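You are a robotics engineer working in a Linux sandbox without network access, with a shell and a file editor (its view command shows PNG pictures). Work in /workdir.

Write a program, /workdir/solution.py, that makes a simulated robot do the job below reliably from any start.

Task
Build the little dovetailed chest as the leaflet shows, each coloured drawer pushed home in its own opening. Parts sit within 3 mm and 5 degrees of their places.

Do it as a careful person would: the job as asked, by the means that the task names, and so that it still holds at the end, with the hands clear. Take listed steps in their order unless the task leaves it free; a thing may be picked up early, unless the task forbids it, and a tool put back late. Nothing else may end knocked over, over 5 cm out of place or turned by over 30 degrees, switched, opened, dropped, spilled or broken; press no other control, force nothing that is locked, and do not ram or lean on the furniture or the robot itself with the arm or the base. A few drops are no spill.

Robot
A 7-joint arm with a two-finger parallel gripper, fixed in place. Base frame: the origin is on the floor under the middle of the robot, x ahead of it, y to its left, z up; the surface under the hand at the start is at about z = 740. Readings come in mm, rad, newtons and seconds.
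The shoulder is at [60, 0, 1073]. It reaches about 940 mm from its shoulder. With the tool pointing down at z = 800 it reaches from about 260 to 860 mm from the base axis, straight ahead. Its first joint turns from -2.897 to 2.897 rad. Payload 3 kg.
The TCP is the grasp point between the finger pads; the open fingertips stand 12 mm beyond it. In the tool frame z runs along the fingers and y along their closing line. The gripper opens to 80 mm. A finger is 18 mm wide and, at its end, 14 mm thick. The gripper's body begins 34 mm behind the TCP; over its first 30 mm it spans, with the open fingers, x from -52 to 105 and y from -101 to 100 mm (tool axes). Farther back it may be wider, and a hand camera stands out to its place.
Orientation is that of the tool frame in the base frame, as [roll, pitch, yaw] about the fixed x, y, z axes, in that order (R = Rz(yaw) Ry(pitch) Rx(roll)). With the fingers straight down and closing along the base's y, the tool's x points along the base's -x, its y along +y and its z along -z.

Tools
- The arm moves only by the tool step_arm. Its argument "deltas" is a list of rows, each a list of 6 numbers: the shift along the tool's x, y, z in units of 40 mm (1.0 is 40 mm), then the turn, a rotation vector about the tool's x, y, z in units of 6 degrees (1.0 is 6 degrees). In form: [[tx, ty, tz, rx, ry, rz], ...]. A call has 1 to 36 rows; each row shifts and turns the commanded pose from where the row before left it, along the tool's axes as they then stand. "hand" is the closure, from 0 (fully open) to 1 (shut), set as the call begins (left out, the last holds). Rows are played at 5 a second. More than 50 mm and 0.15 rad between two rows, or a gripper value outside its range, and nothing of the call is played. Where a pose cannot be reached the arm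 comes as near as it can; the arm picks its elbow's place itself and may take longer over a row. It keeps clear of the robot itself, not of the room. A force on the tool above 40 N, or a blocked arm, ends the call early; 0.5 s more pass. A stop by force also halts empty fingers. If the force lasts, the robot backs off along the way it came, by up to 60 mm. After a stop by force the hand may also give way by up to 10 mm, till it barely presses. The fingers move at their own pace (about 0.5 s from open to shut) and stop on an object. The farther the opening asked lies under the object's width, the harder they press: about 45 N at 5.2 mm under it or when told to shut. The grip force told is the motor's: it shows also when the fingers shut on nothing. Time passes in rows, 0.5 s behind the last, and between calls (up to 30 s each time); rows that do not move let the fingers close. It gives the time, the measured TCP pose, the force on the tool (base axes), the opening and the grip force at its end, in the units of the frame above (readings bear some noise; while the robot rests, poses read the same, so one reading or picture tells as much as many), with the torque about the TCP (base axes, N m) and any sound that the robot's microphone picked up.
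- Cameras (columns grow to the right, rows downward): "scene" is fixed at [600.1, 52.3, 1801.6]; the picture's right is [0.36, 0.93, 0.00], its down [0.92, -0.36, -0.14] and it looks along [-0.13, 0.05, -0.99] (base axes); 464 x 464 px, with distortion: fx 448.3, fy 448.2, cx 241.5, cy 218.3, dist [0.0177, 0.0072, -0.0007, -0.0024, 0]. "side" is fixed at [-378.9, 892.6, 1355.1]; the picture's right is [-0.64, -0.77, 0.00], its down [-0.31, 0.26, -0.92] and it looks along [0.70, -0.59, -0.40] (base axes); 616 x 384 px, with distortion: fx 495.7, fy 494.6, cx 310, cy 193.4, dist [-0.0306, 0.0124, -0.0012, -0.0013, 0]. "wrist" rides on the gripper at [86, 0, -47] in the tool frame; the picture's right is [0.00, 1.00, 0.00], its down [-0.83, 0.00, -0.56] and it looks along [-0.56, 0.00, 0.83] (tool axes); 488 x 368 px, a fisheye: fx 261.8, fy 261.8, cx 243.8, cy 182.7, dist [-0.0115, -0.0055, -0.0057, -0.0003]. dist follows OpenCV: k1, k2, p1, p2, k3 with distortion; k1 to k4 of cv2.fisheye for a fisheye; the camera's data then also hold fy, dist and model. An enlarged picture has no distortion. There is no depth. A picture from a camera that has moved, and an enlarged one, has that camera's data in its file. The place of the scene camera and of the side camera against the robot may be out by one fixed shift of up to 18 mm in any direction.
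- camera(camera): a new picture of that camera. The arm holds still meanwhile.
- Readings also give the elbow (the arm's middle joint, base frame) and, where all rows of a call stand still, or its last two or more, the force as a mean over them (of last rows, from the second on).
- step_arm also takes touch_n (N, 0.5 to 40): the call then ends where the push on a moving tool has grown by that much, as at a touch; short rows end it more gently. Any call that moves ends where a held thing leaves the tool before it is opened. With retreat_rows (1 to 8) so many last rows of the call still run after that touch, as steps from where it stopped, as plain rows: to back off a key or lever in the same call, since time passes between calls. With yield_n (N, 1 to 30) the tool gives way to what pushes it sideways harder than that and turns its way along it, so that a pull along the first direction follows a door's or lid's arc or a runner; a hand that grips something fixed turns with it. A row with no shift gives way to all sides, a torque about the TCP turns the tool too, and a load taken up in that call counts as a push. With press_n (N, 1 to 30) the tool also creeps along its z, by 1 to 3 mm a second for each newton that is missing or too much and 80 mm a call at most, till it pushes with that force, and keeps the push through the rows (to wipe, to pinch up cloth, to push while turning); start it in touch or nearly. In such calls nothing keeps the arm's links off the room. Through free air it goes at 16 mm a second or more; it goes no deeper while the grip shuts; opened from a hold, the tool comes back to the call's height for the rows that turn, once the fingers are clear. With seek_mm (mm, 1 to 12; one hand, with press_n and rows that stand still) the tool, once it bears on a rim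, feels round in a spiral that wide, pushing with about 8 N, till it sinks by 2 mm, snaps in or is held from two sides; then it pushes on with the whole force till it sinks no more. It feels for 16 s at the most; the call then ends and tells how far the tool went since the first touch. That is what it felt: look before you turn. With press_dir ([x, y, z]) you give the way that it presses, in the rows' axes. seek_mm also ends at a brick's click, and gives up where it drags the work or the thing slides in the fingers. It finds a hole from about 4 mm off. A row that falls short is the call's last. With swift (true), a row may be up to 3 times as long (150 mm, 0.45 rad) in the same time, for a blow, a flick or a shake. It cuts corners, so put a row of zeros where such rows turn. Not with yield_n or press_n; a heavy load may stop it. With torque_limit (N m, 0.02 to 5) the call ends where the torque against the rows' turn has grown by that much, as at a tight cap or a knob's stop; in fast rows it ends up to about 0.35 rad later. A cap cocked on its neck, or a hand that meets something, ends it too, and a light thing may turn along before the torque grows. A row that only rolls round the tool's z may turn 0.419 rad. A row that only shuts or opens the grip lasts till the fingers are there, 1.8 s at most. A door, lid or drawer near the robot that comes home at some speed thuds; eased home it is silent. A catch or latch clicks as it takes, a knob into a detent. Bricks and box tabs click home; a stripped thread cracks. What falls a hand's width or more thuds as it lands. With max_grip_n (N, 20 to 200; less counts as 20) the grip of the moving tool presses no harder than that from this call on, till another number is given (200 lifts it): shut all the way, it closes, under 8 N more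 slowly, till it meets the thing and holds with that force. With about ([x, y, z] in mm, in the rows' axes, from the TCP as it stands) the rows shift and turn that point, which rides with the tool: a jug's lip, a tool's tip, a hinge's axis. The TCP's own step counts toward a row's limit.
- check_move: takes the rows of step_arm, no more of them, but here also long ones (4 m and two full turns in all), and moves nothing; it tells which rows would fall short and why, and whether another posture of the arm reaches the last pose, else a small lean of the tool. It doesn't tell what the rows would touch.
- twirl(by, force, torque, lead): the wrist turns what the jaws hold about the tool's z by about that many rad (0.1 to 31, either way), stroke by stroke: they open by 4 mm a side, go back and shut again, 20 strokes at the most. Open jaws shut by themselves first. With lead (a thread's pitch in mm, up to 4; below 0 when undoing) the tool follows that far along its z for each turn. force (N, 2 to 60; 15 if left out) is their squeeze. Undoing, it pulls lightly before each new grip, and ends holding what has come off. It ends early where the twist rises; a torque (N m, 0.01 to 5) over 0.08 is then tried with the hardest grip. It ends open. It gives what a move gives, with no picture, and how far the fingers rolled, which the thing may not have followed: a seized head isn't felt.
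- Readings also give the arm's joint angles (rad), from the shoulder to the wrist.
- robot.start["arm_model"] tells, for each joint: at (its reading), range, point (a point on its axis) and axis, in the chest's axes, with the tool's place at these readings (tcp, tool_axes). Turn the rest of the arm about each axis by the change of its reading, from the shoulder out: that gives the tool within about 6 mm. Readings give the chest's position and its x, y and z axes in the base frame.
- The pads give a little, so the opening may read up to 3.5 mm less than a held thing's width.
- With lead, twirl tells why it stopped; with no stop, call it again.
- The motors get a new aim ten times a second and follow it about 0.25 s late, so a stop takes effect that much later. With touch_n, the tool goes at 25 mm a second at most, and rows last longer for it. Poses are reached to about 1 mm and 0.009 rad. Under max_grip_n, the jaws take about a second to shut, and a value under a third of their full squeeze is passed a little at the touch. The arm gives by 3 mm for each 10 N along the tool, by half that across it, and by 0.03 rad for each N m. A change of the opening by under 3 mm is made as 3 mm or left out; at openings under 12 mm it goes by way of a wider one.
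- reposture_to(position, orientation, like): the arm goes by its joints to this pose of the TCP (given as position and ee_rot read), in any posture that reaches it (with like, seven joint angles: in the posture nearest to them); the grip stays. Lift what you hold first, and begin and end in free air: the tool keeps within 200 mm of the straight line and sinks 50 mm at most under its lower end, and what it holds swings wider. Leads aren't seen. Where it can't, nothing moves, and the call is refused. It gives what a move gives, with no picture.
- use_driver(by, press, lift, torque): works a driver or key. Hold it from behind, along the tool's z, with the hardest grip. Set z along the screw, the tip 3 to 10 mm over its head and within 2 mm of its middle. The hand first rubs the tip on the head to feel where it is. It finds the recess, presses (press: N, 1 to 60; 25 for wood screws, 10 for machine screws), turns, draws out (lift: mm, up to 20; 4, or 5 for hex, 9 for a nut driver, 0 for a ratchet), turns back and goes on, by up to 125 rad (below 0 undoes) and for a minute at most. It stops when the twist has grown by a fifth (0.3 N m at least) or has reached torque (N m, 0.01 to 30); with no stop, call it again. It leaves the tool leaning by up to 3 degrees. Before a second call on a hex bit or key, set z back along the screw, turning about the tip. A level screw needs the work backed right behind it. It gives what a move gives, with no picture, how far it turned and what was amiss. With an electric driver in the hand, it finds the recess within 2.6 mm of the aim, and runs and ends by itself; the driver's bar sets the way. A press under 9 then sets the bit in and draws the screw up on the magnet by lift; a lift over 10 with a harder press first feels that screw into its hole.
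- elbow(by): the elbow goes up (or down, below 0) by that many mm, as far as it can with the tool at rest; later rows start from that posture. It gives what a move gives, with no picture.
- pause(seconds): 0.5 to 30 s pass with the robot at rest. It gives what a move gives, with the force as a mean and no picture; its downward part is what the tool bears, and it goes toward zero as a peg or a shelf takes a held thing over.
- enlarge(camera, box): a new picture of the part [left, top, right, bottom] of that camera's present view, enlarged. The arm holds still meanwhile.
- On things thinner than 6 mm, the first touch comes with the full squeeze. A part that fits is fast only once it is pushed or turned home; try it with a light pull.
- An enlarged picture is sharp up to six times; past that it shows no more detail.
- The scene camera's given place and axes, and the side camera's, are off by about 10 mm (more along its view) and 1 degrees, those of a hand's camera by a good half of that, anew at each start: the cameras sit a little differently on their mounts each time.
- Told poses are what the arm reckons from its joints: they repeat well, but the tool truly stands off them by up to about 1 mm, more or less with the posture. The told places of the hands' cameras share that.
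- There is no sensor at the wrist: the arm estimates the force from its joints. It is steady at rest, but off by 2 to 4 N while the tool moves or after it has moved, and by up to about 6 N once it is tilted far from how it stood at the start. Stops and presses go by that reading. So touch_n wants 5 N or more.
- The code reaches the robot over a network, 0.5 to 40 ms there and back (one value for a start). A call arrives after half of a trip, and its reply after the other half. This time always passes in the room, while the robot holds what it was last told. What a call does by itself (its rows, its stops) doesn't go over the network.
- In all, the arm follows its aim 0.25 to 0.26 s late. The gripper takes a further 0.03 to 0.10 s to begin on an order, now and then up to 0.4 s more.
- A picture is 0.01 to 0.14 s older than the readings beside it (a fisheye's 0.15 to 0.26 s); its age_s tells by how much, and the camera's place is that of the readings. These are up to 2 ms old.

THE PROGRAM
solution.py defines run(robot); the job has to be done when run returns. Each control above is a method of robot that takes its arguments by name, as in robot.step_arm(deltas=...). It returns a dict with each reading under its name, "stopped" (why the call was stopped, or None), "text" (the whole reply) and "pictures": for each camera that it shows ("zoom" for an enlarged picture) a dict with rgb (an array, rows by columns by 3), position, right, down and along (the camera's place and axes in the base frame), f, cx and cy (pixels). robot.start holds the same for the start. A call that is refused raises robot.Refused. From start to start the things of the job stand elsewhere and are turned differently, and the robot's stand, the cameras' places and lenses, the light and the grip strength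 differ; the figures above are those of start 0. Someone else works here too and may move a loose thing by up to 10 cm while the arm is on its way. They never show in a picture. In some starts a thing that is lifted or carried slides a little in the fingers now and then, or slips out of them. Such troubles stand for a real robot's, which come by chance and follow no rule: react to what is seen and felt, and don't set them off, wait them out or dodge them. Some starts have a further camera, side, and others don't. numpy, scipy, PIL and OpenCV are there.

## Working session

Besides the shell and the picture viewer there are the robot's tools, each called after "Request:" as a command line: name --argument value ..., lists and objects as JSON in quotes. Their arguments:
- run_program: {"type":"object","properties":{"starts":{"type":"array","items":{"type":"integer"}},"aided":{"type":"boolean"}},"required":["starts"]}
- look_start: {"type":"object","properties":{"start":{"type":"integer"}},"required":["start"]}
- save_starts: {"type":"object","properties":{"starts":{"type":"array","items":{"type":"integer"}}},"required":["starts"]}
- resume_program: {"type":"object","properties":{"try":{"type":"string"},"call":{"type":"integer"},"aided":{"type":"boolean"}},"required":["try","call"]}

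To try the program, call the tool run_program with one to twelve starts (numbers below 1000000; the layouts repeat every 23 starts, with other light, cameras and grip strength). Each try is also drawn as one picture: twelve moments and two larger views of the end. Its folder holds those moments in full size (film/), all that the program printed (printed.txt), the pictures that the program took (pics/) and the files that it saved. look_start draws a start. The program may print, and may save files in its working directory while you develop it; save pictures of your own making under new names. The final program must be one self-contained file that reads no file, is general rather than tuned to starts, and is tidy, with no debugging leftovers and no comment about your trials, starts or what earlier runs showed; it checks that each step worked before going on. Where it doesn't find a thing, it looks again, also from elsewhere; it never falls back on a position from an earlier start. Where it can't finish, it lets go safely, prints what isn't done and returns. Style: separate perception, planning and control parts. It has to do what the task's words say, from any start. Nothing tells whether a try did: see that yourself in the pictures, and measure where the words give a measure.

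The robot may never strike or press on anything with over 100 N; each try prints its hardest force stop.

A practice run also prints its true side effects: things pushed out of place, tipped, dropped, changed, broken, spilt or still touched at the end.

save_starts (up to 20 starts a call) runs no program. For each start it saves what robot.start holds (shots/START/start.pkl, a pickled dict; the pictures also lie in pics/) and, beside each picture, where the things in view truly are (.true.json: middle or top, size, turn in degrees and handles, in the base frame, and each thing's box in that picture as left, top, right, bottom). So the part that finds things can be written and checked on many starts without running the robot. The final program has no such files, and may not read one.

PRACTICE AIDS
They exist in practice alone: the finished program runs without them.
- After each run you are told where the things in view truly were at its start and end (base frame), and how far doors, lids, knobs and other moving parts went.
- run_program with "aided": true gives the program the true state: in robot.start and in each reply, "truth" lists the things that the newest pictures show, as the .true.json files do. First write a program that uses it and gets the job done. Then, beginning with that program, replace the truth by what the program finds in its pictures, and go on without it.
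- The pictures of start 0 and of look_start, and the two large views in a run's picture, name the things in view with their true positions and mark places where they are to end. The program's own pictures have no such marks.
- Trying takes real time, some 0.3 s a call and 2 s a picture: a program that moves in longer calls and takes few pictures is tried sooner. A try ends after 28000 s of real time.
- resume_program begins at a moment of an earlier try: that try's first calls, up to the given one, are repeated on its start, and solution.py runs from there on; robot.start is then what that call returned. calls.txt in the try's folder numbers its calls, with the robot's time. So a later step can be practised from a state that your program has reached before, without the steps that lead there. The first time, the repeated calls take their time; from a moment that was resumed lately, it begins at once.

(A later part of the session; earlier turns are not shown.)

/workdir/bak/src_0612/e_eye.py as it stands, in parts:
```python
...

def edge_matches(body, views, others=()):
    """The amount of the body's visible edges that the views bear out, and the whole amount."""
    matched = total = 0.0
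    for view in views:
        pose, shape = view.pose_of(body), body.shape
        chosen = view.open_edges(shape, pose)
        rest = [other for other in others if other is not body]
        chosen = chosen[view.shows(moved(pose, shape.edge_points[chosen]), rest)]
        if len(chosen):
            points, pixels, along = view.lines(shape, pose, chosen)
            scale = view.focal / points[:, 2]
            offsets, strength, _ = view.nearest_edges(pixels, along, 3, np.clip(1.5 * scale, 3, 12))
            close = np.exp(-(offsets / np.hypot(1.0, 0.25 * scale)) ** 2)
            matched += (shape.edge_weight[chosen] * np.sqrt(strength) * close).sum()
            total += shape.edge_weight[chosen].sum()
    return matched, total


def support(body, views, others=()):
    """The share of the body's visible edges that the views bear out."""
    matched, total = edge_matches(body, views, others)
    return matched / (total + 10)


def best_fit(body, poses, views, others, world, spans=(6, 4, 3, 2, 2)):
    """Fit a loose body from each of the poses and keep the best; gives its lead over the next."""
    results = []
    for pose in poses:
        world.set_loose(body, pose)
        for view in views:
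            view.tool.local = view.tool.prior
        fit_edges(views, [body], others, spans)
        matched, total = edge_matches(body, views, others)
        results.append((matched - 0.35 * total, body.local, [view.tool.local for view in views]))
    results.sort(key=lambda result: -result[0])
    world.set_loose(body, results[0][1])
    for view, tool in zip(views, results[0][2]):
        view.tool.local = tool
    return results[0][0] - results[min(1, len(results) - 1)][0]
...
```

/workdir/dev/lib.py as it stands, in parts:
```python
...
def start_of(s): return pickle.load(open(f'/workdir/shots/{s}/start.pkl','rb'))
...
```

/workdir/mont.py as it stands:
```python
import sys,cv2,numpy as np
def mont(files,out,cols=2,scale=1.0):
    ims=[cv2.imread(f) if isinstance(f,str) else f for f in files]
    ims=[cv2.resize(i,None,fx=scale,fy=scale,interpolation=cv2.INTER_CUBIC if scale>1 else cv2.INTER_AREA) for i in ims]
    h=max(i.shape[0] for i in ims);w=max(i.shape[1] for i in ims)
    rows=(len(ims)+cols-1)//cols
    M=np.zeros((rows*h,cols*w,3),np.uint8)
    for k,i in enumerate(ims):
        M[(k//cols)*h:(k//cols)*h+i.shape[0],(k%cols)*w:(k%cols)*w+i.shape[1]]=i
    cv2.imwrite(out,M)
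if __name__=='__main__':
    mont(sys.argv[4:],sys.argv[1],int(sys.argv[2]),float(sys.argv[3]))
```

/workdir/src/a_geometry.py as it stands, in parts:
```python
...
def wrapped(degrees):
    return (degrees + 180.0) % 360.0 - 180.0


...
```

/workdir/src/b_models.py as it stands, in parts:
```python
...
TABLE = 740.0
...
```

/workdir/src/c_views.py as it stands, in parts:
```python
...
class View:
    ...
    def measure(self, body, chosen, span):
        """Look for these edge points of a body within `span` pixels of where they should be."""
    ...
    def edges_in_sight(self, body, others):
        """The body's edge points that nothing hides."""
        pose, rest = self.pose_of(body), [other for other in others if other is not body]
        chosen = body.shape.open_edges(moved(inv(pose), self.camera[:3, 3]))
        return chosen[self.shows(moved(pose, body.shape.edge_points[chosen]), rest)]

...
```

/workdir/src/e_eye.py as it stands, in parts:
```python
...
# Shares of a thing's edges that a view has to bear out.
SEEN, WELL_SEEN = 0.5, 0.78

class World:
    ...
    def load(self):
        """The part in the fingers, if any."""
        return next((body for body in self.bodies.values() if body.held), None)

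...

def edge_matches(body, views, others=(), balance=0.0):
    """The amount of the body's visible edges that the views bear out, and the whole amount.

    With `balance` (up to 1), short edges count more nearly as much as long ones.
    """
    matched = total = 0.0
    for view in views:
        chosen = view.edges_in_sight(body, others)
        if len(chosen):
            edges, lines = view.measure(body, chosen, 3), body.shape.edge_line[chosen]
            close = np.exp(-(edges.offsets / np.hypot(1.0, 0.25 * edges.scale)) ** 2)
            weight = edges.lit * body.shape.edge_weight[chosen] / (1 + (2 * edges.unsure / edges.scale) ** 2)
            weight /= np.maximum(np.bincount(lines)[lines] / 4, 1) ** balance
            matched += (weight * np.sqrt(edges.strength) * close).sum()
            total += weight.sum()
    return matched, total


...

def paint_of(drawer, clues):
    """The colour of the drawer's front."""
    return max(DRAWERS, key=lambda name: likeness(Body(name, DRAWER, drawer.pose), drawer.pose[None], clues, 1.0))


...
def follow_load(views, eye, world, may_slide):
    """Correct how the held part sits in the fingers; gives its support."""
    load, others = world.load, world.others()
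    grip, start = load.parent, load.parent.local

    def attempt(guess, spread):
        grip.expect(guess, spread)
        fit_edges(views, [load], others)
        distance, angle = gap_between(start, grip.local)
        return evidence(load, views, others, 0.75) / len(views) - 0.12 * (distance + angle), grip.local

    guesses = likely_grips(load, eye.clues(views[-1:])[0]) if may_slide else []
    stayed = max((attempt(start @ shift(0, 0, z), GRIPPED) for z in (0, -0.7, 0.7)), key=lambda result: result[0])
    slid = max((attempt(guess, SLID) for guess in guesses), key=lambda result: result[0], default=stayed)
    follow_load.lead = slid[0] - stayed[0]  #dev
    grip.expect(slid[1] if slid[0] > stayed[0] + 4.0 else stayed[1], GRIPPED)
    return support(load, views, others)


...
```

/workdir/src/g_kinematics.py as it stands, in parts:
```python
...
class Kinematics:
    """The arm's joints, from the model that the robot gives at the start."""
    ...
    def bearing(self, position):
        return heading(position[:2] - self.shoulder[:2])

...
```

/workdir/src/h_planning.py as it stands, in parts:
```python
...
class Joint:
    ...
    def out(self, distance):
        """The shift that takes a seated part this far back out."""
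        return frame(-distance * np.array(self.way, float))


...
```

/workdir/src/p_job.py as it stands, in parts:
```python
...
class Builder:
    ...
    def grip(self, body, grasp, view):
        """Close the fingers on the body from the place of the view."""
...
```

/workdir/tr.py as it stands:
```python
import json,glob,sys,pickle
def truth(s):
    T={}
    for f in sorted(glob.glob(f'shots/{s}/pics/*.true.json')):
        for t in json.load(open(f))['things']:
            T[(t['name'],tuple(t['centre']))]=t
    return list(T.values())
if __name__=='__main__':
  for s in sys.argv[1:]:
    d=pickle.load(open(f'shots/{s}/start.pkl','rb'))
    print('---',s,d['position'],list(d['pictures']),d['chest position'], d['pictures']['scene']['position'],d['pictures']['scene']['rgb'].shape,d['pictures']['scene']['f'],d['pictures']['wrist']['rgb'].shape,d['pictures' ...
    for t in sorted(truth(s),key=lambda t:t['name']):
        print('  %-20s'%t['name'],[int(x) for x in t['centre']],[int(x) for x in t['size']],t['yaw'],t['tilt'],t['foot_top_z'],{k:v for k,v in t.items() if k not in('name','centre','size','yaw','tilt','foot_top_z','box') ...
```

```bash
cd /workdir && cat src/m_scout.py src/p_job.py
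```

```text
class Mover:
    """Takes the hand, and what it holds, through the air."""

    def __init__(self, arm, planner):
        self.arm, self.planner = arm, planner

    def travel(self, goal):
        arm = self.arm
        for _ in range(3):
            way = self.planner.route(arm.pose, arm.joints, goal, arm.gap)
            if way is None:
                raise Trouble("there is no free way")
            if not arm.glide(way, rest=2):
                raise Trouble(arm.stopped)
            if arm.is_at(goal, 6.0):
                arm.relearn_aim()
                return
            log("fell short", gap_between(arm.pose, goal), arm.joints)  #dev
            self.untangle()
        raise Trouble("the arm fell short")

    def untangle(self):
        """Bring the arm back to its usual posture, high over the bench."""
        arm, kinematics = self.arm, self.planner.arm
        bearing = kinematics.bearing(arm.pose[:3, 3])
        home = shift(*kinematics.shoulder[:2], 0) @ rz(bearing) @ shift(450, 0, TABLE + 400) @ tool_down(45)
        arm.glide([lifted(arm.pose, max(0.0, home[2, 3] - arm.pose[2, 3]))])
        arm.repose(home, kinematics.posture(home))


# ======================================================================================
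# Looking round
# ======================================================================================

SEARCH_ORDER = ("leaflet", "base", "top", *DRAWERS, "right side", "left side", "shelf", "back",
                "divider", "carcase board", "drawer board")
STATIONS = ((-36, 560), (-18, 680), (0, 560), (18, 680), (36, 560))
# Yaw from the arm's own direction, distance and lean.
CALIBRATION_VIEWS = ((-90, 210, 0), (-20, 300, -28), (50, 220, 22), (115, 200, -25), (180, 260, 5))


def extent(body):
    return moved(body.pose, body.shape.corners)


class Scout:
    """Moves the camera about to find things and keeps the world up to date."""

    def __init__(self, robot, mover, eye, world):
        self.mover, self.eye, self.world = mover, eye, world
        self.arm, self.planner = mover.arm, mover.planner
        self.shoulder = self.planner.arm.shoulder
        scene = robot.start["pictures"]["scene"]
        origin, along = np.array(scene["position"]), np.array(scene["along"])
        self.middle = self.planner.arm.bearing(origin + along * (TABLE - origin[2]) / along[2])
        self.centre = moved(shift(*self.shoulder[:2], 0) @ rz(self.middle), (560, 0, TABLE))

    def overview(self, stations):
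        """Wide views from high up, at these bearings (from the bench's middle) and reaches."""
        start = self.planner.arm.bearing(self.arm.pose[:3, 3]) - self.middle
        views = []
        for bearing, reach in sorted(stations, reverse=bool(start > 0)):
            self.mover.travel(shift(*self.shoulder[:2], 0) @ rz(self.middle + bearing)
                              @ shift(reach, 0, TABLE + 405) @ tool_down(0, -15))
            views.append(self.eye.window(np.array([0.0, -0.2]), 0.68))
        return views

    def find(self, names, views, centre, reach):
        """Search the views for these things, each in what the others leave unexplained."""
        world = self.world
        known = {name: world.bodies.pop(name, None) for name in names}
        clues = self.eye.clues(views)
        for name in names:
            for clue in clues:
                clue.cover([body for body in world.bodies.values() if not body.name.endswith("board")])
            body = known[name] or Body(name, PARTS[name][0] if name in PARTS else FIXTURES[name], np.eye(4))
            poses, scores = sweep(body, clues, centre, reach, [np.eye(4)])
            log("find", name, scores[:3], poses[:1, :3, 3])  #dev
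            if len(poses):
                world.set_loose(body, poses[0])
                world.bodies[name] = body

    def survey(self):
        """Find everything on the bench, and how the camera sits on the hand."""
        world = self.world
        self.arm.glide([lifted(self.arm.pose, max(0.0, TABLE + 360 - self.arm.pose[2, 3]))])
        views = self.overview(STATIONS)
        self.eye.tint = bench_tint(views)
        self.find(SEARCH_ORDER[:2], views, self.centre, 520)
        base = world["base"]
        radial = self.planner.arm.bearing(base.pose[:3, 3])
        near = [self.look_at(base, [radial + yaw, radial + yaw + 20, radial + yaw - 20], distance, 25, lean)
                for yaw, distance, lean in CALIBRATION_VIEWS]
        if not calibrate(self.eye, world, near, views):
            raise Trouble("the base was not made out")
        self.find([name for name in SEARCH_ORDER if name != "base"], views, self.centre, 640)
        parts = [body for body in world.others(base) if body.name in PARTS]
        fit_edges(views, parts, (), (4, 3, 2, 2))
        for body in parts:
            world.set_loose(body, body.pose)
            if body.shape in (SIDE, BACK, DIVIDER):
                world.add_rack(body)
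        show("survey", views, world.others())  #dev
        show("calib", near, [base])  #dev

    def look_at(self, body, yaws, distance=190, margin=14, lean=0):
        """Go to where the camera looks at the body along one of the yaws, and take a view."""
        tool = self.planner.viewpoint(body.pose[:3, 3], yaws, distance, self.eye.mount.local, self.arm.gap, lean)
        if tool is None:
            raise Trouble(f"there is no place to look at the {body.name} from")
        self.mover.travel(tool)
        return self.eye.look(extent(body), margin)

    def easy_first(self, body, yaws):
        """The yaws in the order of how little the wrist has to turn for them."""
        radial = self.planner.arm.bearing(body.pose[:3, 3])
        present = -np.degrees(self.arm.joints[6])
        return sorted(yaws, key=lambda yaw: abs(wrapped(yaw - radial - 45) + 45 - present))

    def locate(self, body):
        """Look closely at a loose body and correct its pose; gives the views."""
        broad = heading(body.pose[:, 0 if body.shape in (SIDE, DIVIDER, SHELF) else 1])
        views = []
        for facing in ((0,), (180,)) if body.shape is SIDE else ((0, 180),):
            yaws = [broad + way + slant for way in facing for slant in (25, -25, 50, -50)]
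            views.append(self.look_at(body, self.easy_first(body, yaws)))
            others = self.world.others(body)
            best_fit(body, guesses_near(body, views, self.eye, others, 5), views, others, self.world)
            lead = tell_apart(body, views, others, self.world)
            log("locate", body.name, support(body, views[-1:], others), lead, six(body.pose))  #dev
            show("locate " + body.name, views[-1:], [body])  #dev
            if support(body, views[-1:], others) < SEEN:
                raise Lost(f"the {body.name} is not where it was")
        return views

    def seek(self, name):
        """Look for a thing that is not where it was: first near by, then all over the bench."""
        world = self.world
        for attempt in range(3):
            if attempt == 0 and name in world.bodies:
                last, reach = world[name], 170
                radial = self.planner.arm.bearing(last.pose[:3, 3])
                views = [self.look_at(last, radial + turn + np.array([0, 30, -30]), 330, reach, -15)
                         for turn in (0, 90)]
                centre = last.pose[:3, 3]
            else:
                views = self.overview([(bearing + 9 * (-1) ** attempt, reach) for bearing, reach in STATIONS])
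                centre, reach = self.centre, 640
            self.find([name], views, centre, reach)
            show("seek", views, [world[name]] if name in world.bodies else [])  #dev
            try:
                if name in world.bodies:
                    return self.locate(world[name])
            except Trouble:
                continue
        raise Trouble(f"the {name} was not found")


# ======================================================================================
# The job
# ======================================================================================

NEAR = 2.5
PROBE = 3.0
PUSH_PROBE = 7.0
HOPS = [(0, 0)] + [(radius * np.cos(angle), radius * np.sin(angle))
                   for radius, count in ((0.5, 4), (0.9, 8))
                   for angle in np.arange(count) * 2 * np.pi / count]


class Builder:
    """Fits the parts one by one, looking before and after each step."""

    def __init__(self, robot):
        self.arm, self.world = Arm(robot), World()
        self.planner = Planner(Kinematics(robot.start), self.world)
        self.eye = Eye(robot, self.arm)
        self.mover = Mover(self.arm, self.planner)
        self.scout = Scout(robot, self.mover, self.eye, self.world)

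    # ---------------------------------------------------------------- picking and placing

    def grip(self, body, grasp, view):
        """Close the fingers on the body from the place of the view."""
        tool = view.told(body.pose @ grasp.tool)
        self.arm.reach([backed(tool, 24)], step=24)
        self.arm.reach([tool], step=6, touch_n=10)
        self.arm.fingers(0)
        log("grip", body.name, self.arm.gap, self.arm.force)  #dev
        if not grasp.width - 4.5 < self.arm.gap < grasp.width + 1.5:
            self.let_go(grasp)
            raise Trouble(f"the fingers missed the {body.name}")

    def let_go(self, grasp):
        self.arm.fingers(grasp.opening)
        self.arm.glide([backed(self.arm.pose)], step=15, rest=2)

    def pick(self, body, grasp, views):
        self.arm.fingers(grasp.opening)
        self.mover.travel(backed(body.pose @ grasp.tool))
        view, others = self.eye.look(extent(body)), self.world.others(body)
        before = body.pose  #dev
        fit_edges([*views, view], [body], others)
        log("hover", body.name, support(body, [view], others), gap_between(before, body.pose))  #dev
        show("hover " + body.name, [view], [body])  #dev
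        if support(body, [view], others) < 0.7 * SEEN:
            raise Lost(f"the {body.name} is not where it was")
        self.grip(body, grasp, view)
        self.world.set_held(body, inv(grasp.tool))
        self.arm.reach([lifted(self.arm.pose, 30)], step=10)

    def set_down(self, body, grasp, pose):
        """Stand the held body on the bench."""
        self.mover.travel(lifted(pose @ inv(body.pose), STANDOFF))
        view = self.eye.look(moved(self.arm.pose @ body.pose, body.shape.corners))
        fit_edges([view], [body], self.world.others())
        log("set down", support(body, [view]), six(body.parent.local))  #dev
        tool = pose @ inv(body.pose)
        self.arm.reach([lifted(tool, 5)], step=10)
        self.arm.glide([lifted(tool, -1.5)], step=2, rest=1)
        self.world.set_loose(body, self.arm.pose @ body.pose)
        self.let_go(grasp)

    # ---------------------------------------------------------------- inserting

    def watch_chest(self, close_up=None, pushes=()):
        """Look at the chest and the held part from where the hand is, and correct their poses."""
        world, load = self.world, self.world.load
        points = [extent(part) for part in world.chest]
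        points += [moved(self.arm.pose @ load.pose, load.shape.corners)] if load else []
        views = [self.eye.look(np.vstack(points), 8)]
        if close_up is not None:
            views.append(self.eye.look(close_up, 12))
            views[1].tool = views[0].tool
        shares = follow_chest(views, self.eye, world, pushes)
        for part in world.chest[1:]:
            if part.name not in DRAWERS:
                part.prior = blend(PARTS[part.name][1], part.local, 0.6)
        bodies = world.chest + ([load] if load else [])  #dev
        log("watch", shares, six(world["base"].pose)[[0, 1, 2, 5]], six(load.parent.local) if load else "")  #dev
        show("watch", views, bodies)  #dev
        return views[0]

    def aim(self, body, pushes=()):
        """Look at the held part and at the mouth of its joint."""
        shape, seat = PARTS[body.name]
        joint, base = JOINTS[shape], self.world["base"]
        mouth = moved(base.pose @ joint.out(joint.depth), seat[:3, 3] + joint.tips)
        return self.watch_chest(np.vstack([mouth, moved(self.arm.pose @ body.pose, shape.corners)]), pushes)

    def pushed_poses(self, body, distance):
        """Where the chest may be after a push on this part's place by up to this distance."""
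        x = PARTS[body.name][1][0, 3]
        return [self.world["base"].pose @ about((x, -46, 0), shift(0, part * distance) @ rz(part * turn))
                for part in (0.5, 1.0) for turn in {0.0, distance * x / 70}]

    def tool_for(self, body, view, out, aside=(0, 0, 0)):
        """The tool pose that holds the part `out` mm from home, and so far aside."""
        place = frame(aside) @ JOINTS[body.shape].out(out) @ seat_of(body.name, self.world)
        return view.told(self.world["base"].pose @ place @ inv(body.pose))

    def offset(self, body, view):
        """Where the held part's leading tips are, from their places, in the base's frame."""
        seat = seat_of(body.name, self.world)
        tips = moved(inv(seat), seat[:3, 3] + JOINTS[body.shape].tips)
        return moved(inv(self.world["base"].pose) @ view.pose_of(body), tips) - moved(seat, tips)

    def enter(self, body):
        """Bring the held part's leading edge into its joint."""
        arm, joint, seat = self.arm, JOINTS[body.shape], PARTS[body.name][1]
        view = self.aim(body)
        arm.reach([self.tool_for(body, view, joint.depth + 2 * NEAR)], step=10)
        for hop in HOPS:
            view = self.aim(body)
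            axes = self.world["base"].pose[:3, :3]
            way, tips = axes @ joint.way, moved(body.pose @ inv(seat), seat[:3, 3] + joint.tips)
            aside = (*hop, 0) if joint.way == DOWN else (hop[0], 0, hop[1])
            goal = self.tool_for(body, view, joint.depth + NEAR, aside)
            arm.line_up(goal, tips, (axes / np.where(joint.way, 1.0, 0.3)).T)
            start, aim = arm.pose, arm.aim
            log("lined", hop, ((moved(start, tips) - moved(goal, tips)) @ axes).ravel())  #dev
            probe = PROBE if joint.way == DOWN else PUSH_PROBE
            arm.nudge((NEAR + probe) * way, step=1.5, rest=2)
            short = NEAR + probe - (arm.pose - start)[:3, 3] @ way
            log("probe", short, ((moved(arm.pose, tips) - moved(goal, tips)) @ axes).ravel(), arm.force @ axes)  #dev
            if joint.way == DOWN and short > 1.4:
                arm.glide([], rest=3, press_n=8, seek_mm=2.5, press_dir=(way @ arm.pose[:3, :3]).tolist())
            view = self.aim(body, self.pushed_poses(body, probe) if joint.way == INWARD else ())
            left = -(self.offset(body, view) @ joint.way).min()
            log("entered", joint.depth - left, self.offset(body, view).ravel())  #dev
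            if left < joint.depth - probe / 2:
                return view
            arm.glide([frame(-NEAR * way) @ aim], step=4.0)
        raise Trouble(f"the {body.name} does not go in")

    def slide_home(self, body, view, short):
        """Move the entered part on till it is `short` mm from home."""
        arm, joint, pressed = self.arm, JOINTS[body.shape], False
        for _ in range(8):
            left = -(self.offset(body, view) @ joint.way).mean() - short
            log("slide", left, self.offset(body, view).mean(0), arm.force)  #dev
            if left < (1.5 if pressed else 0.3):
                return
            pressed = left < 40
            arm.glide([self.tool_for(body, view, short + (-1.2 if pressed else left - 35))],
                      step=4.0, rest=2, touch_n=12)
            view = self.aim(body)
        raise Trouble(f"the {body.name} does not go home")

    def insert(self, body, grasp):
        joint, short = JOINTS[body.shape], release_gap(body.name, grasp)
        seat = self.world["base"].pose @ joint.out(joint.depth + STANDOFF) @ PARTS[body.name][1]
        self.mover.travel(seat @ inv(body.pose))
        self.slide_home(body, self.enter(body), short)
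        self.world.set_seated(body)
        body.local = joint.out(short) @ body.local
        self.let_go(grasp)
        self.inspect(body)

    def inspect(self, body, pushes=()):
        """Look at a part that sits in the chest; gives how far it is from home along its way."""
        joint, seat = JOINTS[body.shape], PARTS[body.name][1]
        along = abs(np.array(joint.way))
        body.expect(body.local, np.add(SEATED, np.r_[2.0 * along, 1.0 * (1 - along)]))
        self.watch_chest(extent(body), pushes)
        log("inspect", body.name, six(inv(seat) @ body.local))  #dev
        body.expect(body.local if body.name in DRAWERS else seat, SEATED)
        return (seat - body.local)[:3, 3] @ joint.way

    def push_home(self, body):
        """Push a drawer in by its knob."""
        world, arm = self.world, self.arm
        base, seat = world["base"], PARTS[body.name][1]
        tool = self.planner.push_for(body.name, base.pose, world.others(*world.chest))
        if tool is None:
            raise Trouble(f"the {body.name} drawer cannot be reached")
        out = seat[1, 3] - body.local[1, 3]
        arm.fingers(0)
        self.mover.travel(base.pose @ shift(0, -out - 10, 0) @ tool)
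        arm.glide([base.pose @ shift(0, 1.8, 0) @ tool], step=4.0, rest=1, touch_n=15)
        log("pushed", arm.force, six(inv(base.pose @ tool) @ arm.pose))  #dev
        arm.glide([base.pose @ shift(0, -25, 0) @ tool, base.pose @ shift(0, -45, 30) @ tool], step=20)
        arm.fingers(80)
        body.local = seat
        self.face_chest()
        self.inspect(body, self.pushed_poses(body, 2.0))

    # ---------------------------------------------------------------- moving the chest

    def move_chest(self, way):
        """Slide the chest along the bench by a part that sits in it."""
        world, planner, arm = self.world, self.planner, self.arm
        base = world["base"]
        while way:
            handle = world["top"] if world["top"].parent is base else world.chest[1]
            obstacles = world.others(*world.chest)
            best, count = None, 0
            for grasp in grasps_of(handle.shape):
                if count == len(way) or grasp.cost > 2:
                    break
                if planner.can_pick(handle, grasp, world.others(handle)):
                    tools = [pose @ handle.local @ grasp.tool for pose in way]
                    reached = planner.run_length(tools, grasp.opening, obstacles)
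                    best, count = (grasp, reached) if reached > count else (best, count)
            log("move chest", len(way), count)  #dev
            if count < min(2, len(way)):
                raise Trouble("the chest cannot be moved")
            arm.fingers(best.opening)
            self.mover.travel(backed(handle.pose @ best.tool))
            self.grip(handle, best, self.watch_chest())
            hold = inv(base.pose) @ arm.pose
            arm.glide([lifted(pose @ hold, 0.8) for pose in way[:count]], step=20, rest=2)
            log("moved", arm.force, arm.joints)  #dev
            world.set_loose(base, on_bench(BASE, arm.pose @ inv(hold)))
            self.let_go(best)
            self.watch_chest(pushes=[base.pose])
            way = way[count - 1:] if count < len(way) else []

    # ---------------------------------------------------------------- the steps

    def face_chest(self):
        base = self.world["base"].pose
        yaws = heading(base[:, 1]) + np.array([0, 20, -20, 40, -40])
        tool = self.planner.viewpoint(moved(base, (0, -46, 45)), yaws, 190, self.eye.mount.local, self.arm.gap, 10)
        if tool is None:
            raise Trouble("there is no place to look at the chest from")
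        self.mover.travel(tool)

    def fetch(self, body):
        """Pick the part up so that it can be fitted, setting it down on the way if need be."""
        for _ in range(3):
            try:
                views = self.scout.locate(body)
            except Lost:
                views = self.scout.seek(body.name)
            grasp = self.planner.grasp_for(body, self.arm.joints)
            if grasp is not None:
                log("grasp", body.name, grasp.cost, grasp.tool[:3, 3], tilt_of(grasp.tool))  #dev
                self.pick(body, grasp, views)
                return grasp
            grasp, pose = self.planner.staging_for(body)
            log("stage", body.name, grasp and six(pose))  #dev
            if grasp is None:
                break
            self.pick(body, grasp, views)
            self.set_down(body, grasp, pose)
        raise Trouble(f"the {body.name} cannot be gripped")

    def fit(self, todo):
        """Fit the first of the parts that are still to do."""
        world, name = self.world, todo[0]
        if len(world.chest) == 2 or (len(world.chest) > 2 and not self.planner.can_fit_here(name)):
            way = self.planner.way_to_site(todo)
            log("site", way and six(way[-1]))  #dev
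            self.move_chest(way)
        if name in ("shelf", "red"):
            self.face_chest()
            self.watch_chest()
        body = world[name]
        self.insert(body, self.fetch(body))
        if name in DRAWERS:
            self.push_home(body)

    def name_sides(self):
        """The sides are alike; which is the right one follows from the way up that it stands."""
        sides = [self.world["right side"], self.world["left side"]]
        for side in sides:
            self.scout.locate(side)
        sides.sort(key=lambda side: -side.pose[2, 2])
        for side, name in zip(sides, ("right side", "left side")):
            side.name, self.world.bodies[name] = name, side

    def still_to_do(self):
        world = self.world
        todo = [name for name in PARTS if world[name] not in world.chest]
        if len(world.chest) == 1:
            grasps = [self.planner.grasp_for(world[name], self.arm.joints) for name in todo[:2]]
            if grasps[0] is None or (grasps[1] is not None and grasps[1].cost < grasps[0].cost):
                todo[:2] = todo[1::-1]
        return todo

    def build(self):
        world = self.world
        if not world.bodies:
            self.scout.survey()
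            self.name_sides()
        troubles = 0
        while todo := self.still_to_do():
            checkpoint(self)  #dev
            try:
                self.fit(todo)
            except Trouble as trouble:
                log("TROUBLE", trouble)  #dev
                troubles += 1
                if troubles > 3 or world.load:
                    raise


def run(robot):
    Builder(robot).build()
```

```bash
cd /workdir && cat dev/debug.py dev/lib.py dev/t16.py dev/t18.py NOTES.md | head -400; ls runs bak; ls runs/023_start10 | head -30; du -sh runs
```

```text
# ---------------- development hooks ----------------
import pickle, time, traceback, base64, zlib
np.set_printoptions(precision=2, suppress=True, linewidth=200)
DEV = {"calls": 0, "t": 0.0, "n": 0, "views": [], "cpu": time.process_time(), "truth": {}}


def _fmt(x):
    if isinstance(x, (float, np.floating)):
        return "%.2f" % x
    if isinstance(x, (tuple, list)):
        return "(" + " ".join(_fmt(y) for y in x) + ")"
    return str(x)


def log(*args):
    with open("log.txt", "a") as f:
        print("[%d %.0fs]" % (DEV["calls"], DEV["t"]), *[_fmt(a) for a in args], file=f)


def six(pose):
    t = twist(pose)
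    return np.r_[t[:3], np.degrees(t[3:])]


def overlay(view, bodies, others=(), k=2):
    im = cv2.resize(np.clip(view.image, 0, 255).astype(np.uint8)[..., ::-1], None, fx=k, fy=k, interpolation=cv2.INTER_CUBIC)
    for b in bodies:
        if not isinstance(b.shape, Shape):
            continue
        c = view.edges_in_sight(b, (*bodies, *others))
        if not len(c):
            continue
        e = view.measure(b, c, 2); px, o, s = view.pixels(e.points), e.offsets, e.strength
        for u, oo, ss in zip(px, o, s):
            cv2.circle(im, tuple(((u * k + (k - 1) / 2) * 16).astype(int)), 14, (0, 255, 0) if ss > .3 and abs(oo) < 1 else (255, 0, 255), -1, cv2.LINE_AA, 4)
    return im


def show(tag, views, bodies):
    t = time.process_time()
    ims = [overlay(v, bodies) for v in views]
    h = max(i.shape[0] for i in ims)
    im = np.hstack([cv2.copyMakeBorder(i, 0, h - i.shape[0], 0, 0, 0) for i in ims])
    DEV["n"] += 1
    cv2.imwrite("o%03d_%s.jpg" % (DEV["calls"], tag.replace(" ", "_")), im, [1, 88])


class Counted:
    def __init__(self, robot):
        self._robot, self.start, self.Refused = robot, robot.start, robot.Refused

    def __getattr__(self, name):
        def call(**kw):
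            DEV["calls"] += 1
            r = getattr(self._robot, name)(**kw)
            DEV["t"] = r.get("t", DEV["t"])
            if r.get("stopped"):
                log("STOPPED", name, r["stopped"], r.get("contact_force"))
            snd = [l for l in r["text"].splitlines() if "sound" in l.lower() or "heard" in l.lower()]
            if snd:
                log("SOUND", snd)
            if name == "enlarge":
                DEV["zoom"] = r["pictures"]["zoom"]
            if "truth" in r:
                DEV["truth"] = r["truth"]
            return r
        return call


_window = Eye.window


def _logged_window(self, middle, half):
    v = _window(self, middle, half)
    v.call = DEV["calls"]
    z = DEV["zoom"]
    if DEV.get("builder"):
        st = snapshot(DEV["builder"]); del st["start"]
        st.update(tool=self.arm.pose, gap=self.arm.gap, png=cv2.imencode(".png", z["rgb"][..., ::-1])[1], lens={k: z[k] for k in ("f", "cx", "cy")})
        pickle.dump(st, open("v%03d.pkl" % v.call, "wb"))
    return v


Eye.window = _logged_window


def snapshot(builder):
    w = builder.world
    return {"bodies": [(b.name, b.local, b.prior, b.spread, b.held, None if b.parent is None else "base" if not b.held else b.parent.local) for b in w.bodies.values()],
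          "racks": [(r.shape.low, r.shape.high, r.pose) for r in w.racks], "mount": (builder.eye.mount.local, builder.eye.mount.prior), "tint": builder.eye.tint,
          "start": DEV.get("start"), "calls": DEV["calls"]}


def checkpoint(builder):
    log("checkpoint", len(builder.world.chest))
    pickle.dump(snapshot(builder), open("ck%03d.pkl" % DEV["calls"], "wb"))


def restore(builder, st):
    w = builder.world
    for name, local, prior, spread, held, parent in st["bodies"]:
        b = w.bodies[name] = Body(name, PARTS[name][0] if name in PARTS else FIXTURES[name], local)
        b.prior, b.spread, b.held = prior, spread, held
    for name, local, prior, spread, held, parent in st["bodies"]:
        if held:
            w.set_held(w[name], local); w[name].parent.local = parent
        elif parent is not None:
            w[name].parent = w["base"]
    for lo, hi, pose in st["racks"]:
        w.racks.append(Body("rack", Volume([block(lo[0], hi[0], lo[1], hi[1], lo[2], hi[2])]), pose))
    builder.eye.mount.local, builder.eye.mount.prior = st["mount"]
    builder.eye.tint = st["tint"]


RESUME = None
SCRIPT = None


def run(robot):
    robot = Counted(robot)
    st = pickle.loads(zlib.decompress(base64.b64decode(RESUME))) if RESUME else None
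    now = robot.start
    if st:
        DEV["calls"] = st["calls"]; robot.start = st["start"]
    first = robot.start
    DEV["start"] = {k: v for k, v in first.items() if k != "pictures"}
    DEV["start"]["pictures"] = {n: {**p, "rgb": np.zeros_like(p["rgb"])} for n, p in first["pictures"].items()}
    b = DEV["builder"] = Builder(robot)
    if st:
        restore(b, st); b.arm._note(now); b.arm.at_rest = False; b.arm.aim = b.arm.pose
    try:
        SCRIPT(b) if SCRIPT else b.build()
    except Exception:
        log(traceback.format_exc()); print(traceback.format_exc().splitlines()[-1])
    log("cpu", time.process_time() - DEV["cpu"])
import glob,sys,pickle,json,time
sys.path.insert(0,'/workdir')
for _f in sorted(glob.glob('/workdir/src/[a-s]_*.py')):
    exec(compile(open(_f).read(),_f,'exec'))
from tr import truth
from mont import mont
np.set_printoptions(precision=2,suppress=True,linewidth=170)
def start_of(s): return pickle.load(open(f'/workdir/shots/{s}/start.pkl','rb'))
NAMES={'chest base':'base','chest back panel':'back','chest divider':'divider','chest shelf':'shelf','chest top':'top','red brad drawer':'red','yellow brad drawer':'yellow','blue brad drawer':'blue','green brad drawer':'green','chest leaflet':'leaflet'}
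def true_bodies(things):
    out={}
    for t in things:
        n=NAMES.get(t['name'],t['name']);P=shift(*t['centre'])@rz(t['yaw'])
        if n=='chest side':
            n='left side' if t['tilt']>90 else 'right side'
            if t['tilt']>90: P=P@rx(180)
        if n=='carcase board': P[2,3]=745.5
        out[n]=Body(n,PARTS[n][0] if n in PARTS else FIXTURES[n],P);out[n].tilt=t['tilt']%180
    return out
def told_mount(pic,tool):
    C=frame(pic['position']);C[:3,:3]=Rotation.from_matrix(np.array([pic['right'],pic['down'],pic['along']]).T).as_matrix()
    return inv(tool)@C
def survey_of(s):
    st,L=pickle.load(open(glob.glob(f'/workdir/runs/01[23]_start{s}/survey.pkl')[0],'rb'))
    m=Node(told_mount(L[0][1],L[0][0]),(5,5,5,.7,.7,.7))
    return st,[View(z,P,80,m) for P,z in L],m
SURVEYS=list(range(18))+[19,21]
def overlay(view,bodies,others=(),k=2):
    im=cv2.resize(np.clip(view.image,0,255).astype(np.uint8)[...,::-1],None,fx=k,fy=k,interpolation=cv2.INTER_CUBIC)
    for b in bodies:
        P=view.pose_of(b);c=view.open_edges(b.shape,P);c=c[view.shows(moved(P,b.shape.edge_points[c]),[o for o in (*bodies,*others) if o is not b])]
        if not len(c): continue
        pts,px,al=view.lines(b.shape,P,c);o,s,n=view.nearest_edges(px,al,2,np.full(len(c),4.))
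        for u,oo,ss in zip(px,o,s): cv2.circle(im,tuple(((u*k+(k-1)/2)*16).astype(int)),10,(0,255,0) if ss>.3 and abs(oo)<1 else (255,0,255),-1,cv2.LINE_AA,4)
    return im
def plan_view(bodies,K,extra=(),k=.6):
    im=np.full((int(1000*k),int(1500*k),3),255,np.uint8)
    px=lambda p:(np.c_[750-p[:,1],1000-p[:,0]]*k).astype(np.int32)
    cv2.circle(im,tuple(px(K.shoulder[None])[0]),8,(0,0,0),-1)
    col={'red':(0,0,255),'yellow':(0,200,255),'blue':(255,0,0),'green':(0,160,0)}
    for b in bodies:
        for so in b.shape.solids: cv2.polylines(im,[cv2.convexHull(px(moved(b.pose,so.corners)))],True,col.get(b.name,(90,90,90)),1)
        cv2.putText(im,b.name[:5],tuple(px(b.pose[None,:3,3])[0]),0,.35,(0,0,0))
    for v,P in extra:
        for so in v.solids: cv2.polylines(im,[cv2.convexHull(px(moved(P,so.corners)))],True,(255,0,255),1)
    return im
_src=open('/workdir/dev/debug.py').read()
exec(_src[:_src.index('class Counted')]+_src[_src.index('def snapshot'):_src.index('RESUME = None')])
def log(*a): print(*[_fmt(x) for x in a])
def show(*a): pass
class Stub: pass
def load_view(run,call):
    st=pickle.load(open(f'/workdir/runs/{run}/v{call:03d}.pkl','rb'));b=Stub();b.world=World();b.eye=Eye.__new__(Eye);b.eye.mount=Node(np.eye(4),(5,5,5,.7,.7,.7));restore(b,st)
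    v=View({**st['lens'],'rgb':cv2.imdecode(st['png'],1)[...,::-1]},st['tool'],round(st['gap']),b.eye.mount);v.call=call
    return v,b.world,b.eye
def calls_of(run): return sorted(int(f.split('/v')[-1][:-4]) for f in glob.glob(f'/workdir/runs/{run}/v[0-9]*.pkl'))
# perturbed-grip recovery test:  t16.py [parts,comma] [view index] 
exec(open('/workdir/dev/lib.py').read())
import re,multiprocessing as mp
def log(*a): pass
def watches(run):
    name=None
    for l in open(f'runs/{run}/log.txt'):
        m=re.match(r'\[(\d+) (\d+)s\] grip (\D+) ',l)
        if m: name=m.group(3);k=0
        m=re.match(r'\[(\d+) \d+s\] watch (\[.*?\]) \[.*?\] \[(.*?)\]',l)
        if m: k+=1; yield name,k,int(m.group(1))
def pair(run,c):
    a,w,e=load_view(run,c-1);b,_,_=load_view(run,c);b.mount=a.mount;b.tool=a.tool;return [a,b],w,e
def one(job):
    run,name,c,seed=job
    vs,w,e=pair(run,c);s0=follow_chest(vs,e,w);L=w.load;tips=moved(inv(PARTS[name][1]),PARTS[name][1][:3,3]+JOINTS[L.shape].tips)
    ref=moved(inv(w['base'].pose)@vs[0].pose_of(L),tips);out=[]
    r=np.random.default_rng(seed)
    for k in range(3):
        vs,w,e=pair(run,c);L=w.load
        down=-UP@vs[0].tool.local[:3,:3];down[1]=0
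        d,a=[(r.uniform(2,20),r.normal()*1),(r.uniform(0,4),r.uniform(-14,14)),(r.uniform(0,12),r.uniform(-6,6))][k]
        L.local=L.prior=inv(frame(d*down+[r.normal(),0,0])@ry(a))@L.local
        t=time.time();s=follow_chest(vs,e,w)
        out.append((abs(moved(inv(w['base'].pose)@vs[0].pose_of(L),tips)-ref).max(),s[1]-s0[1],d,a,time.time()-t))
    return name,run,c,s0[1],out
if __name__=='__main__':
    parts=sys.argv[1].split(',');K=int(sys.argv[2]) if len(sys.argv)>2 else 1
    runs=[d[5:] for d in sorted(glob.glob('runs/02[23]_start*'))]
    jobs=[(run,n,c,c) for run in runs for n,k,c in watches(run) if k==K and any(p in n for p in parts)]
    res=mp.Pool(2).map(one,jobs,1)
    for p in parts:
        R=[r for r in res if p in r[0]];E=np.array([o for r in R for o in r[4]])
        print(p,len(E),'err<.5 %.2f <1 %.2f <3 %.2f'%tuple((E[:,0]<x).mean() for x in(.5,1,3)),'s0',np.percentile([r[3] for r in R],[0,50]),'t %.1f'%E[:,4].mean(),'bad:',[(r[1][4:],r[2],*np.round(o[:4],2).tolist()) for r in R for o in r[4] if o[0]>1][:5])
exec(open('/workdir/dev/t16.py').read().split('def one')[0])
def one(job):
    run,name,c,seed=job
    vs,w,e=pair(run,c);L=w.load;tips=moved(inv(PARTS[name][1]),PARTS[name][1][:3,3]+JOINTS[L.shape].tips)
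    L0,G0=L.local,L.parent.local
    fit_edges(vs,w.chest,[L]);fit_edges(vs,[L],w.others());nom=moved(L.pose,tips);L.parent.local=G0
    follow_load(vs,e,w,1);lead0=follow_load.lead;ref=moved(L.pose,tips);out=[]
    r=np.random.default_rng(seed)
    for k in range(3):
        down=-UP@vs[0].tool.local[:3,:3];down[1]=0
        d,a=[(r.uniform(2,20),r.normal()*1),(r.uniform(0,4),r.uniform(-14,14)),(r.uniform(0,12),r.uniform(-6,6))][k]
        L.local=L.prior=inv(frame(d*down+[r.normal()*.5,0,0])@ry(a))@L0;L.parent.local=G0
        t=time.time();follow_load(vs,e,w,1);lead=follow_load.lead
        out.append((abs(moved(L.pose,tips)-ref).max(),lead,d,a,time.time()-t))
    return name,run,c,lead0,out,abs(nom-ref).max()
if __name__=='__main__':
    parts=sys.argv[1].split(',');K=int(sys.argv[2]) if len(sys.argv)>2 else 1
    runs=[d[5:] for d in sorted(glob.glob('runs/02[23]_start*'))]
    jobs=[(run,n,c,c) for run in runs for n,k,c in watches(run) if k==K and any(p in n for p in parts) and (run,n)!=('023_start8','shelf')]
    res=mp.Pool(2).map(one,jobs,1)
    for p in parts:
        R=[r for r in res if p in r[0]];E=np.array([o for r in R for o in r[4]])
        print(p,len(E),'err<.5 %.2f <1 %.2f <3 %.2f'%tuple((E[:,0]<x).mean() for x in(.5,1,3)),'lead0',np.sort([r[3] for r in R])[-4:],'switch',[(r[1][4:],round(r[5],1)) for r in R if r[5]>.8],'leads',np.percentile(E[:,1],[5,25,50]),'t %.1f'%E[:,4].mean())
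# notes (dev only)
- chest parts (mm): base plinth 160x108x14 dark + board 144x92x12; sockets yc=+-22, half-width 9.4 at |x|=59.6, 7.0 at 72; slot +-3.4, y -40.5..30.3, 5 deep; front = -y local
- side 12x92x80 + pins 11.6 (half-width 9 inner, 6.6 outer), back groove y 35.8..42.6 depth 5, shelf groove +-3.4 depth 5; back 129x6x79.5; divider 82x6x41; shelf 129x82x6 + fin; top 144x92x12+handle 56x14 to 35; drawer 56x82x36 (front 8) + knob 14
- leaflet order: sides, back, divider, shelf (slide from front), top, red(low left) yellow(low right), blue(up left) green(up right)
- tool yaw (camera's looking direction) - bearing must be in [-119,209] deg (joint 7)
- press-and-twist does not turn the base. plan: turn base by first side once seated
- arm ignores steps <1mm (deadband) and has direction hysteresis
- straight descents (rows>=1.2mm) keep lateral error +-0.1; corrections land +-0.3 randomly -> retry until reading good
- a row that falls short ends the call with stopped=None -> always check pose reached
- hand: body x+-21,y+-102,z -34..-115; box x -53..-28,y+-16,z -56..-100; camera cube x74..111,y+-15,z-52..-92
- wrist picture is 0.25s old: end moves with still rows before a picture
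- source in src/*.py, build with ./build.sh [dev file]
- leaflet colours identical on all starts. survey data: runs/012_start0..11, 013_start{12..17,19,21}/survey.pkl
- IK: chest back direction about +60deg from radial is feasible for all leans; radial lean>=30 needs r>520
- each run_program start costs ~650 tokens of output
bak:
src_0612
src_0730

runs:
002_start1
004_start0
005_start0
006_start0
007_start0
008_start0
009_start0
010_start0
011_start0
012_start0
012_start1
012_start10
012_start11
012_start2
012_start3
012_start4
012_start5
012_start6
012_start7
012_start8
012_start9
013_start12
013_start13
013_start14
013_start15
013_start16
013_start17
013_start19
013_start21
014_start0
015_start0
016_start0
017_start0
018_start0
019_start0
020_start0
021_start0
022_start1
022_start2
022_start3
022_start4
023_start10
023_start11
023_start12
023_start13
023_start14
023_start15
023_start16
023_start5
023_start6
023_start7
023_start8
023_start9
calls.txt
ck029.pkl
ck062.pkl
ck107.pkl
ck180.pkl
ck208.pkl
ck248.pkl
ck275.pkl
ck314.pkl
ck356.pkl
ck401.pkl
ck405.pkl
film.png
log.txt
o021_calib.jpg
o021_survey.jpg
o023_locate_right_side.jpg
o025_locate_right_side.jpg
o027_locate_left_side.jpg
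o029_locate_left_side.jpg
o031_locate_right_side.jpg
o033_locate_right_side.jpg
o036_hover_right_side.jpg
o044_watch.jpg
o048_watch.jpg
o055_watch.jpg
o058_watch.jpg
o062_watch.jpg
o066_watch.jpg
o073_watch.jpg
1.4G	runs
```

```bash
cd /workdir && cp -r src bak/src_1650 && python3 - <<'P'
import re
p='src/e_eye.py';s=open(p).read()
a=s.index('def edge_matches');b=s.index('def paint_of')
s=s[:a]+'''def edge_matches(body, views, others=()):
    """The amount of the body's visible edges that the views bear out, and the whole amount."""
    matched = total = 0.0
    for view in views:
        chosen = view.edges_in_sight(body, others)
        if len(chosen):
            edges = view.measure(body, chosen, 3)
            close = np.exp(-(edges.offsets / np.hypot(1.0, 0.25 * edges.scale)) ** 2)
            weight = edges.lit * body.shape.edge_weight[chosen] / (1 + (2 * edges.unsure / edges.scale) ** 2)
            matched += (weight * np.sqrt(edges.strength) * close).sum()
            total += weight.sum()
    return matched, total


def support(body, views, others=()):
    """The share of the body's visible edges that the views bear out."""
    matched, total = edge_matches(body, views, others)
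    return matched / (total + 10)


def evidence(body, views, others=()):
    """How much more of the body's edges the views bear out than chance would."""
    matched, total = edge_matches(body, views, others)
    return matched - CHANCE * total


def grip_evidence(load, view, others):
    """As `evidence`, but short edges, which tell most of a slide, count nearly as long ones do."""
    chosen = view.edges_in_sight(load, others)
    if not len(chosen):
        return 0.0
    edges, lines = view.measure(load, chosen, 4), load.shape.edge_line[chosen]
    close = np.exp(-(edges.offsets / np.hypot(1.0, 1.5 * edges.unsure)) ** 2)
    weight = edges.lit * load.shape.edge_weight[chosen] / np.maximum(np.bincount(lines)[lines], 4) ** 0.75
    return weight @ (np.sqrt(edges.strength) * close - CHANCE) / 4 ** 0.25


'''+s[b:]
s=s.replace("SEEN, WELL_SEEN = 0.5, 0.78","CHANCE, SEEN, WELL_SEEN = 0.35, 0.5, 0.78")
s=s.replace("return evidence(load, views, others, 0.75) / len(views) - 0.12 * (distance + angle), grip.local","return np.mean([grip_evidence(load, view, others) for view in views]) - 0.03 * (distance + angle), grip.local")
s=s.replace("stayed[0] + 4.0","stayed[0] + 1.0")
open(p,'w').write(s)
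P
time OMP_NUM_THREADS=1 python3 dev/t18.py side,back,divider,shelf,top,red,blue,green; grep -h STOPPED runs/022_start1/log.txt runs/023_start{5,6,14}/log.txt | grep -v touch | cut -c1-260 | head
```

```text
side 93 err<.5 0.97 <1 1.00 <3 1.00 lead0 [0.07 0.07 0.08 0.15] switch [] leads [2.69 5.63 8.22] t 0.4
back 39 err<.5 0.87 <1 0.90 <3 1.00 lead0 [0.02 0.03 0.15 0.39] switch [('start12', np.float64(1.0))] leads [0.31 2.43 2.8 ] t 0.4
divider 39 err<.5 0.15 <1 0.28 <3 0.74 lead0 [0.   0.03 0.07 0.11] switch [('start9', np.float64(0.8))] leads [-0.15  0.93  1.8 ] t 0.4
shelf 36 err<.5 1.00 <1 1.00 <3 1.00 lead0 [0.01 0.03 0.09 0.13] switch [] leads [4.58 7.81 9.45] t 0.6
top 39 err<.5 1.00 <1 1.00 <3 1.00 lead0 [0.02 0.02 0.09 0.14] switch [] leads [12.05 17.01 17.96] t 0.7
red 39 err<.5 0.87 <1 0.90 <3 0.90 lead0 [0.09 0.1  0.43 2.35] switch [('start16', np.float64(0.9)), ('start9', np.float64(1.3))] leads [1.78 5.62 7.3 ] t 0.5
blue 36 err<.5 0.67 <1 0.89 <3 0.89 lead0 [0.05 0.34 0.41 0.92] switch [('start3', np.float64(0.8))] leads [4.27 7.88 8.64] t 0.5
green 33 err<.5 0.76 <1 0.79 <3 0.79 lead0 [0.08 0.11 0.31 0.37] switch [] leads [0.17 5.64 8.93] t 0.5
[98 170s] STOPPED step_arm stopped in row 7: the held thing left the tool; the commanded pose is now the measured one (2.20 0.00 -1.10)
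[327 514s] STOPPED step_arm stopped in row 4: the held thing left the tool; the commanded pose is now the measured one (-0.10 1.70 -3.20)
[110 195s] STOPPED step_arm stopped in row 5: the held thing left the tool; the commanded pose is now the measured one (1.50 1.80 0.60)
[108 196s] STOPPED step_arm stopped in row 1: the held thing left the tool; the commanded pose is now the measured one (-1.70 0.40 -1.20)
real	2m8.803s
user	4m10.659s
sys	0m0.642s
```

```bash
cd /workdir && grep -n "grip_evidence\|CHANCE" src/e_eye.py
python3 - <<'P'
exec(open('/workdir/dev/lib.py').read())
import os
rows=[]
for s in range(23):
    if not os.path.exists(f'shots/{s}/start.pkl'): print('no',s); continue
    st=start_of(s);K=Kinematics(st);sc=st['pictures']['scene'];o,a=np.array(sc['position']),np.array(sc['along'])
    mid=K.bearing(o+a*(TABLE-o[2])/a[2])
    T={}
    for f in glob.glob(f'shots/{s}/pics/*.true.json')+glob.glob(f'shots/{s}/*.true.json'):
        d=json.load(open(f))
        if s==0 and not T: print(str(d)[:400])
        for t in (d if isinstance(d,list) else d.get('things',[])):
            p=t.get('middle') or t.get('top') or t.get('centre')
            T[(t['name'],round(p[0]),round(p[1]))]=p
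    P=np.array([p for (n,_,_),p in T.items() if 'chest' in n and 'leaflet' not in n or 'brad' in n])
    b=np.array([wrapped(K.bearing(p)-mid) for p in P]);r=np.linalg.norm(P[:,:2]-K.shoulder[:2],axis=1)
    print(s,len(P),'mid %.0f'%mid,'bearing %.0f..%.0f'%(b.min(),b.max()),'r %.0f..%.0f'%(r.min(),r.max()), 'sh z %.0f'%K.shoulder[2])
P
```

```text
19:CHANCE, SEEN, WELL_SEEN = 0.35, 0.5, 0.78
126:    return matched - CHANCE * total
129:def grip_evidence(load, view, others):
137:    return weight @ (np.sqrt(edges.strength) * close - CHANCE) / 4 ** 0.25
240:        return np.mean([grip_evidence(load, view, others) for view in views]) - 0.03 * (distance + angle), grip.local
{'time_s': 0.0, 'things': [{'name': 'chest base', 'centre': [590.0, 64.0, 753.0], 'size': [160.0, 108.0, 26.0], 'yaw': 150.0, 'tilt': 0, 'foot_top_z': [740.0, 766.0], 'box': [184, 157, 296, 256]}, {'name': 'chest side', 'centre': [592.0, 469.0, 803.0], 'size': [12.0, 92.0, 103.0], 'yaw': 76.0, 'tilt': 180, 'foot_top_z': [751.0, 854.0], 'box': [449, 191, 489, 262]}, {'name': 'chest side', 'centre':
0 11 mid 15 bearing -51..41 r 406..709 sh z 1073
1 11 mid 24 bearing -42..33 r 331..756 sh z 1073
2 11 mid 77 bearing -48..25 r 373..853 sh z 1073
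3 11 mid 63 bearing -47..34 r 422..751 sh z 1073
4 11 mid 69 bearing -49..32 r 402..795 sh z 1073
5 11 mid 56 bearing -35..33 r 427..854 sh z 1073
6 11 mid 12 bearing -41..41 r 349..775 sh z 1073
7 11 mid 15 bearing -44..40 r 404..761 sh z 1073
8 11 mid 54 bearing -35..38 r 439..781 sh z 1073
9 11 mid 58 bearing -40..29 r 503..849 sh z 1073
10 11 mid -16 bearing -51..34 r 281..808 sh z 1073
11 11 mid 66 bearing -43..27 r 466..837 sh z 1073
12 11 mid 63 bearing -38..27 r 518..856 sh z 1073
13 11 mid 60 bearing -34..35 r 478..847 sh z 1073
14 11 mid 36 bearing -48..27 r 263..803 sh z 1073
15 11 mid 34 bearing -55..23 r 346..757 sh z 1073
16 11 mid 13 bearing -42..37 r 412..815 sh z 1073
17 11 mid 42 bearing -56..22 r 357..812 sh z 1073
18 11 mid 59 bearing -46..33 r 426..802 sh z 1073
19 11 mid 9 bearing -53..50 r 373..663 sh z 1073
20 11 mid 36 bearing -42..24 r 298..827 sh z 1073
21 11 mid 72 bearing -33..25 r 381..829 sh z 1073
22 11 mid 74 bearing -44..28 r 429..823 sh z 1073
```

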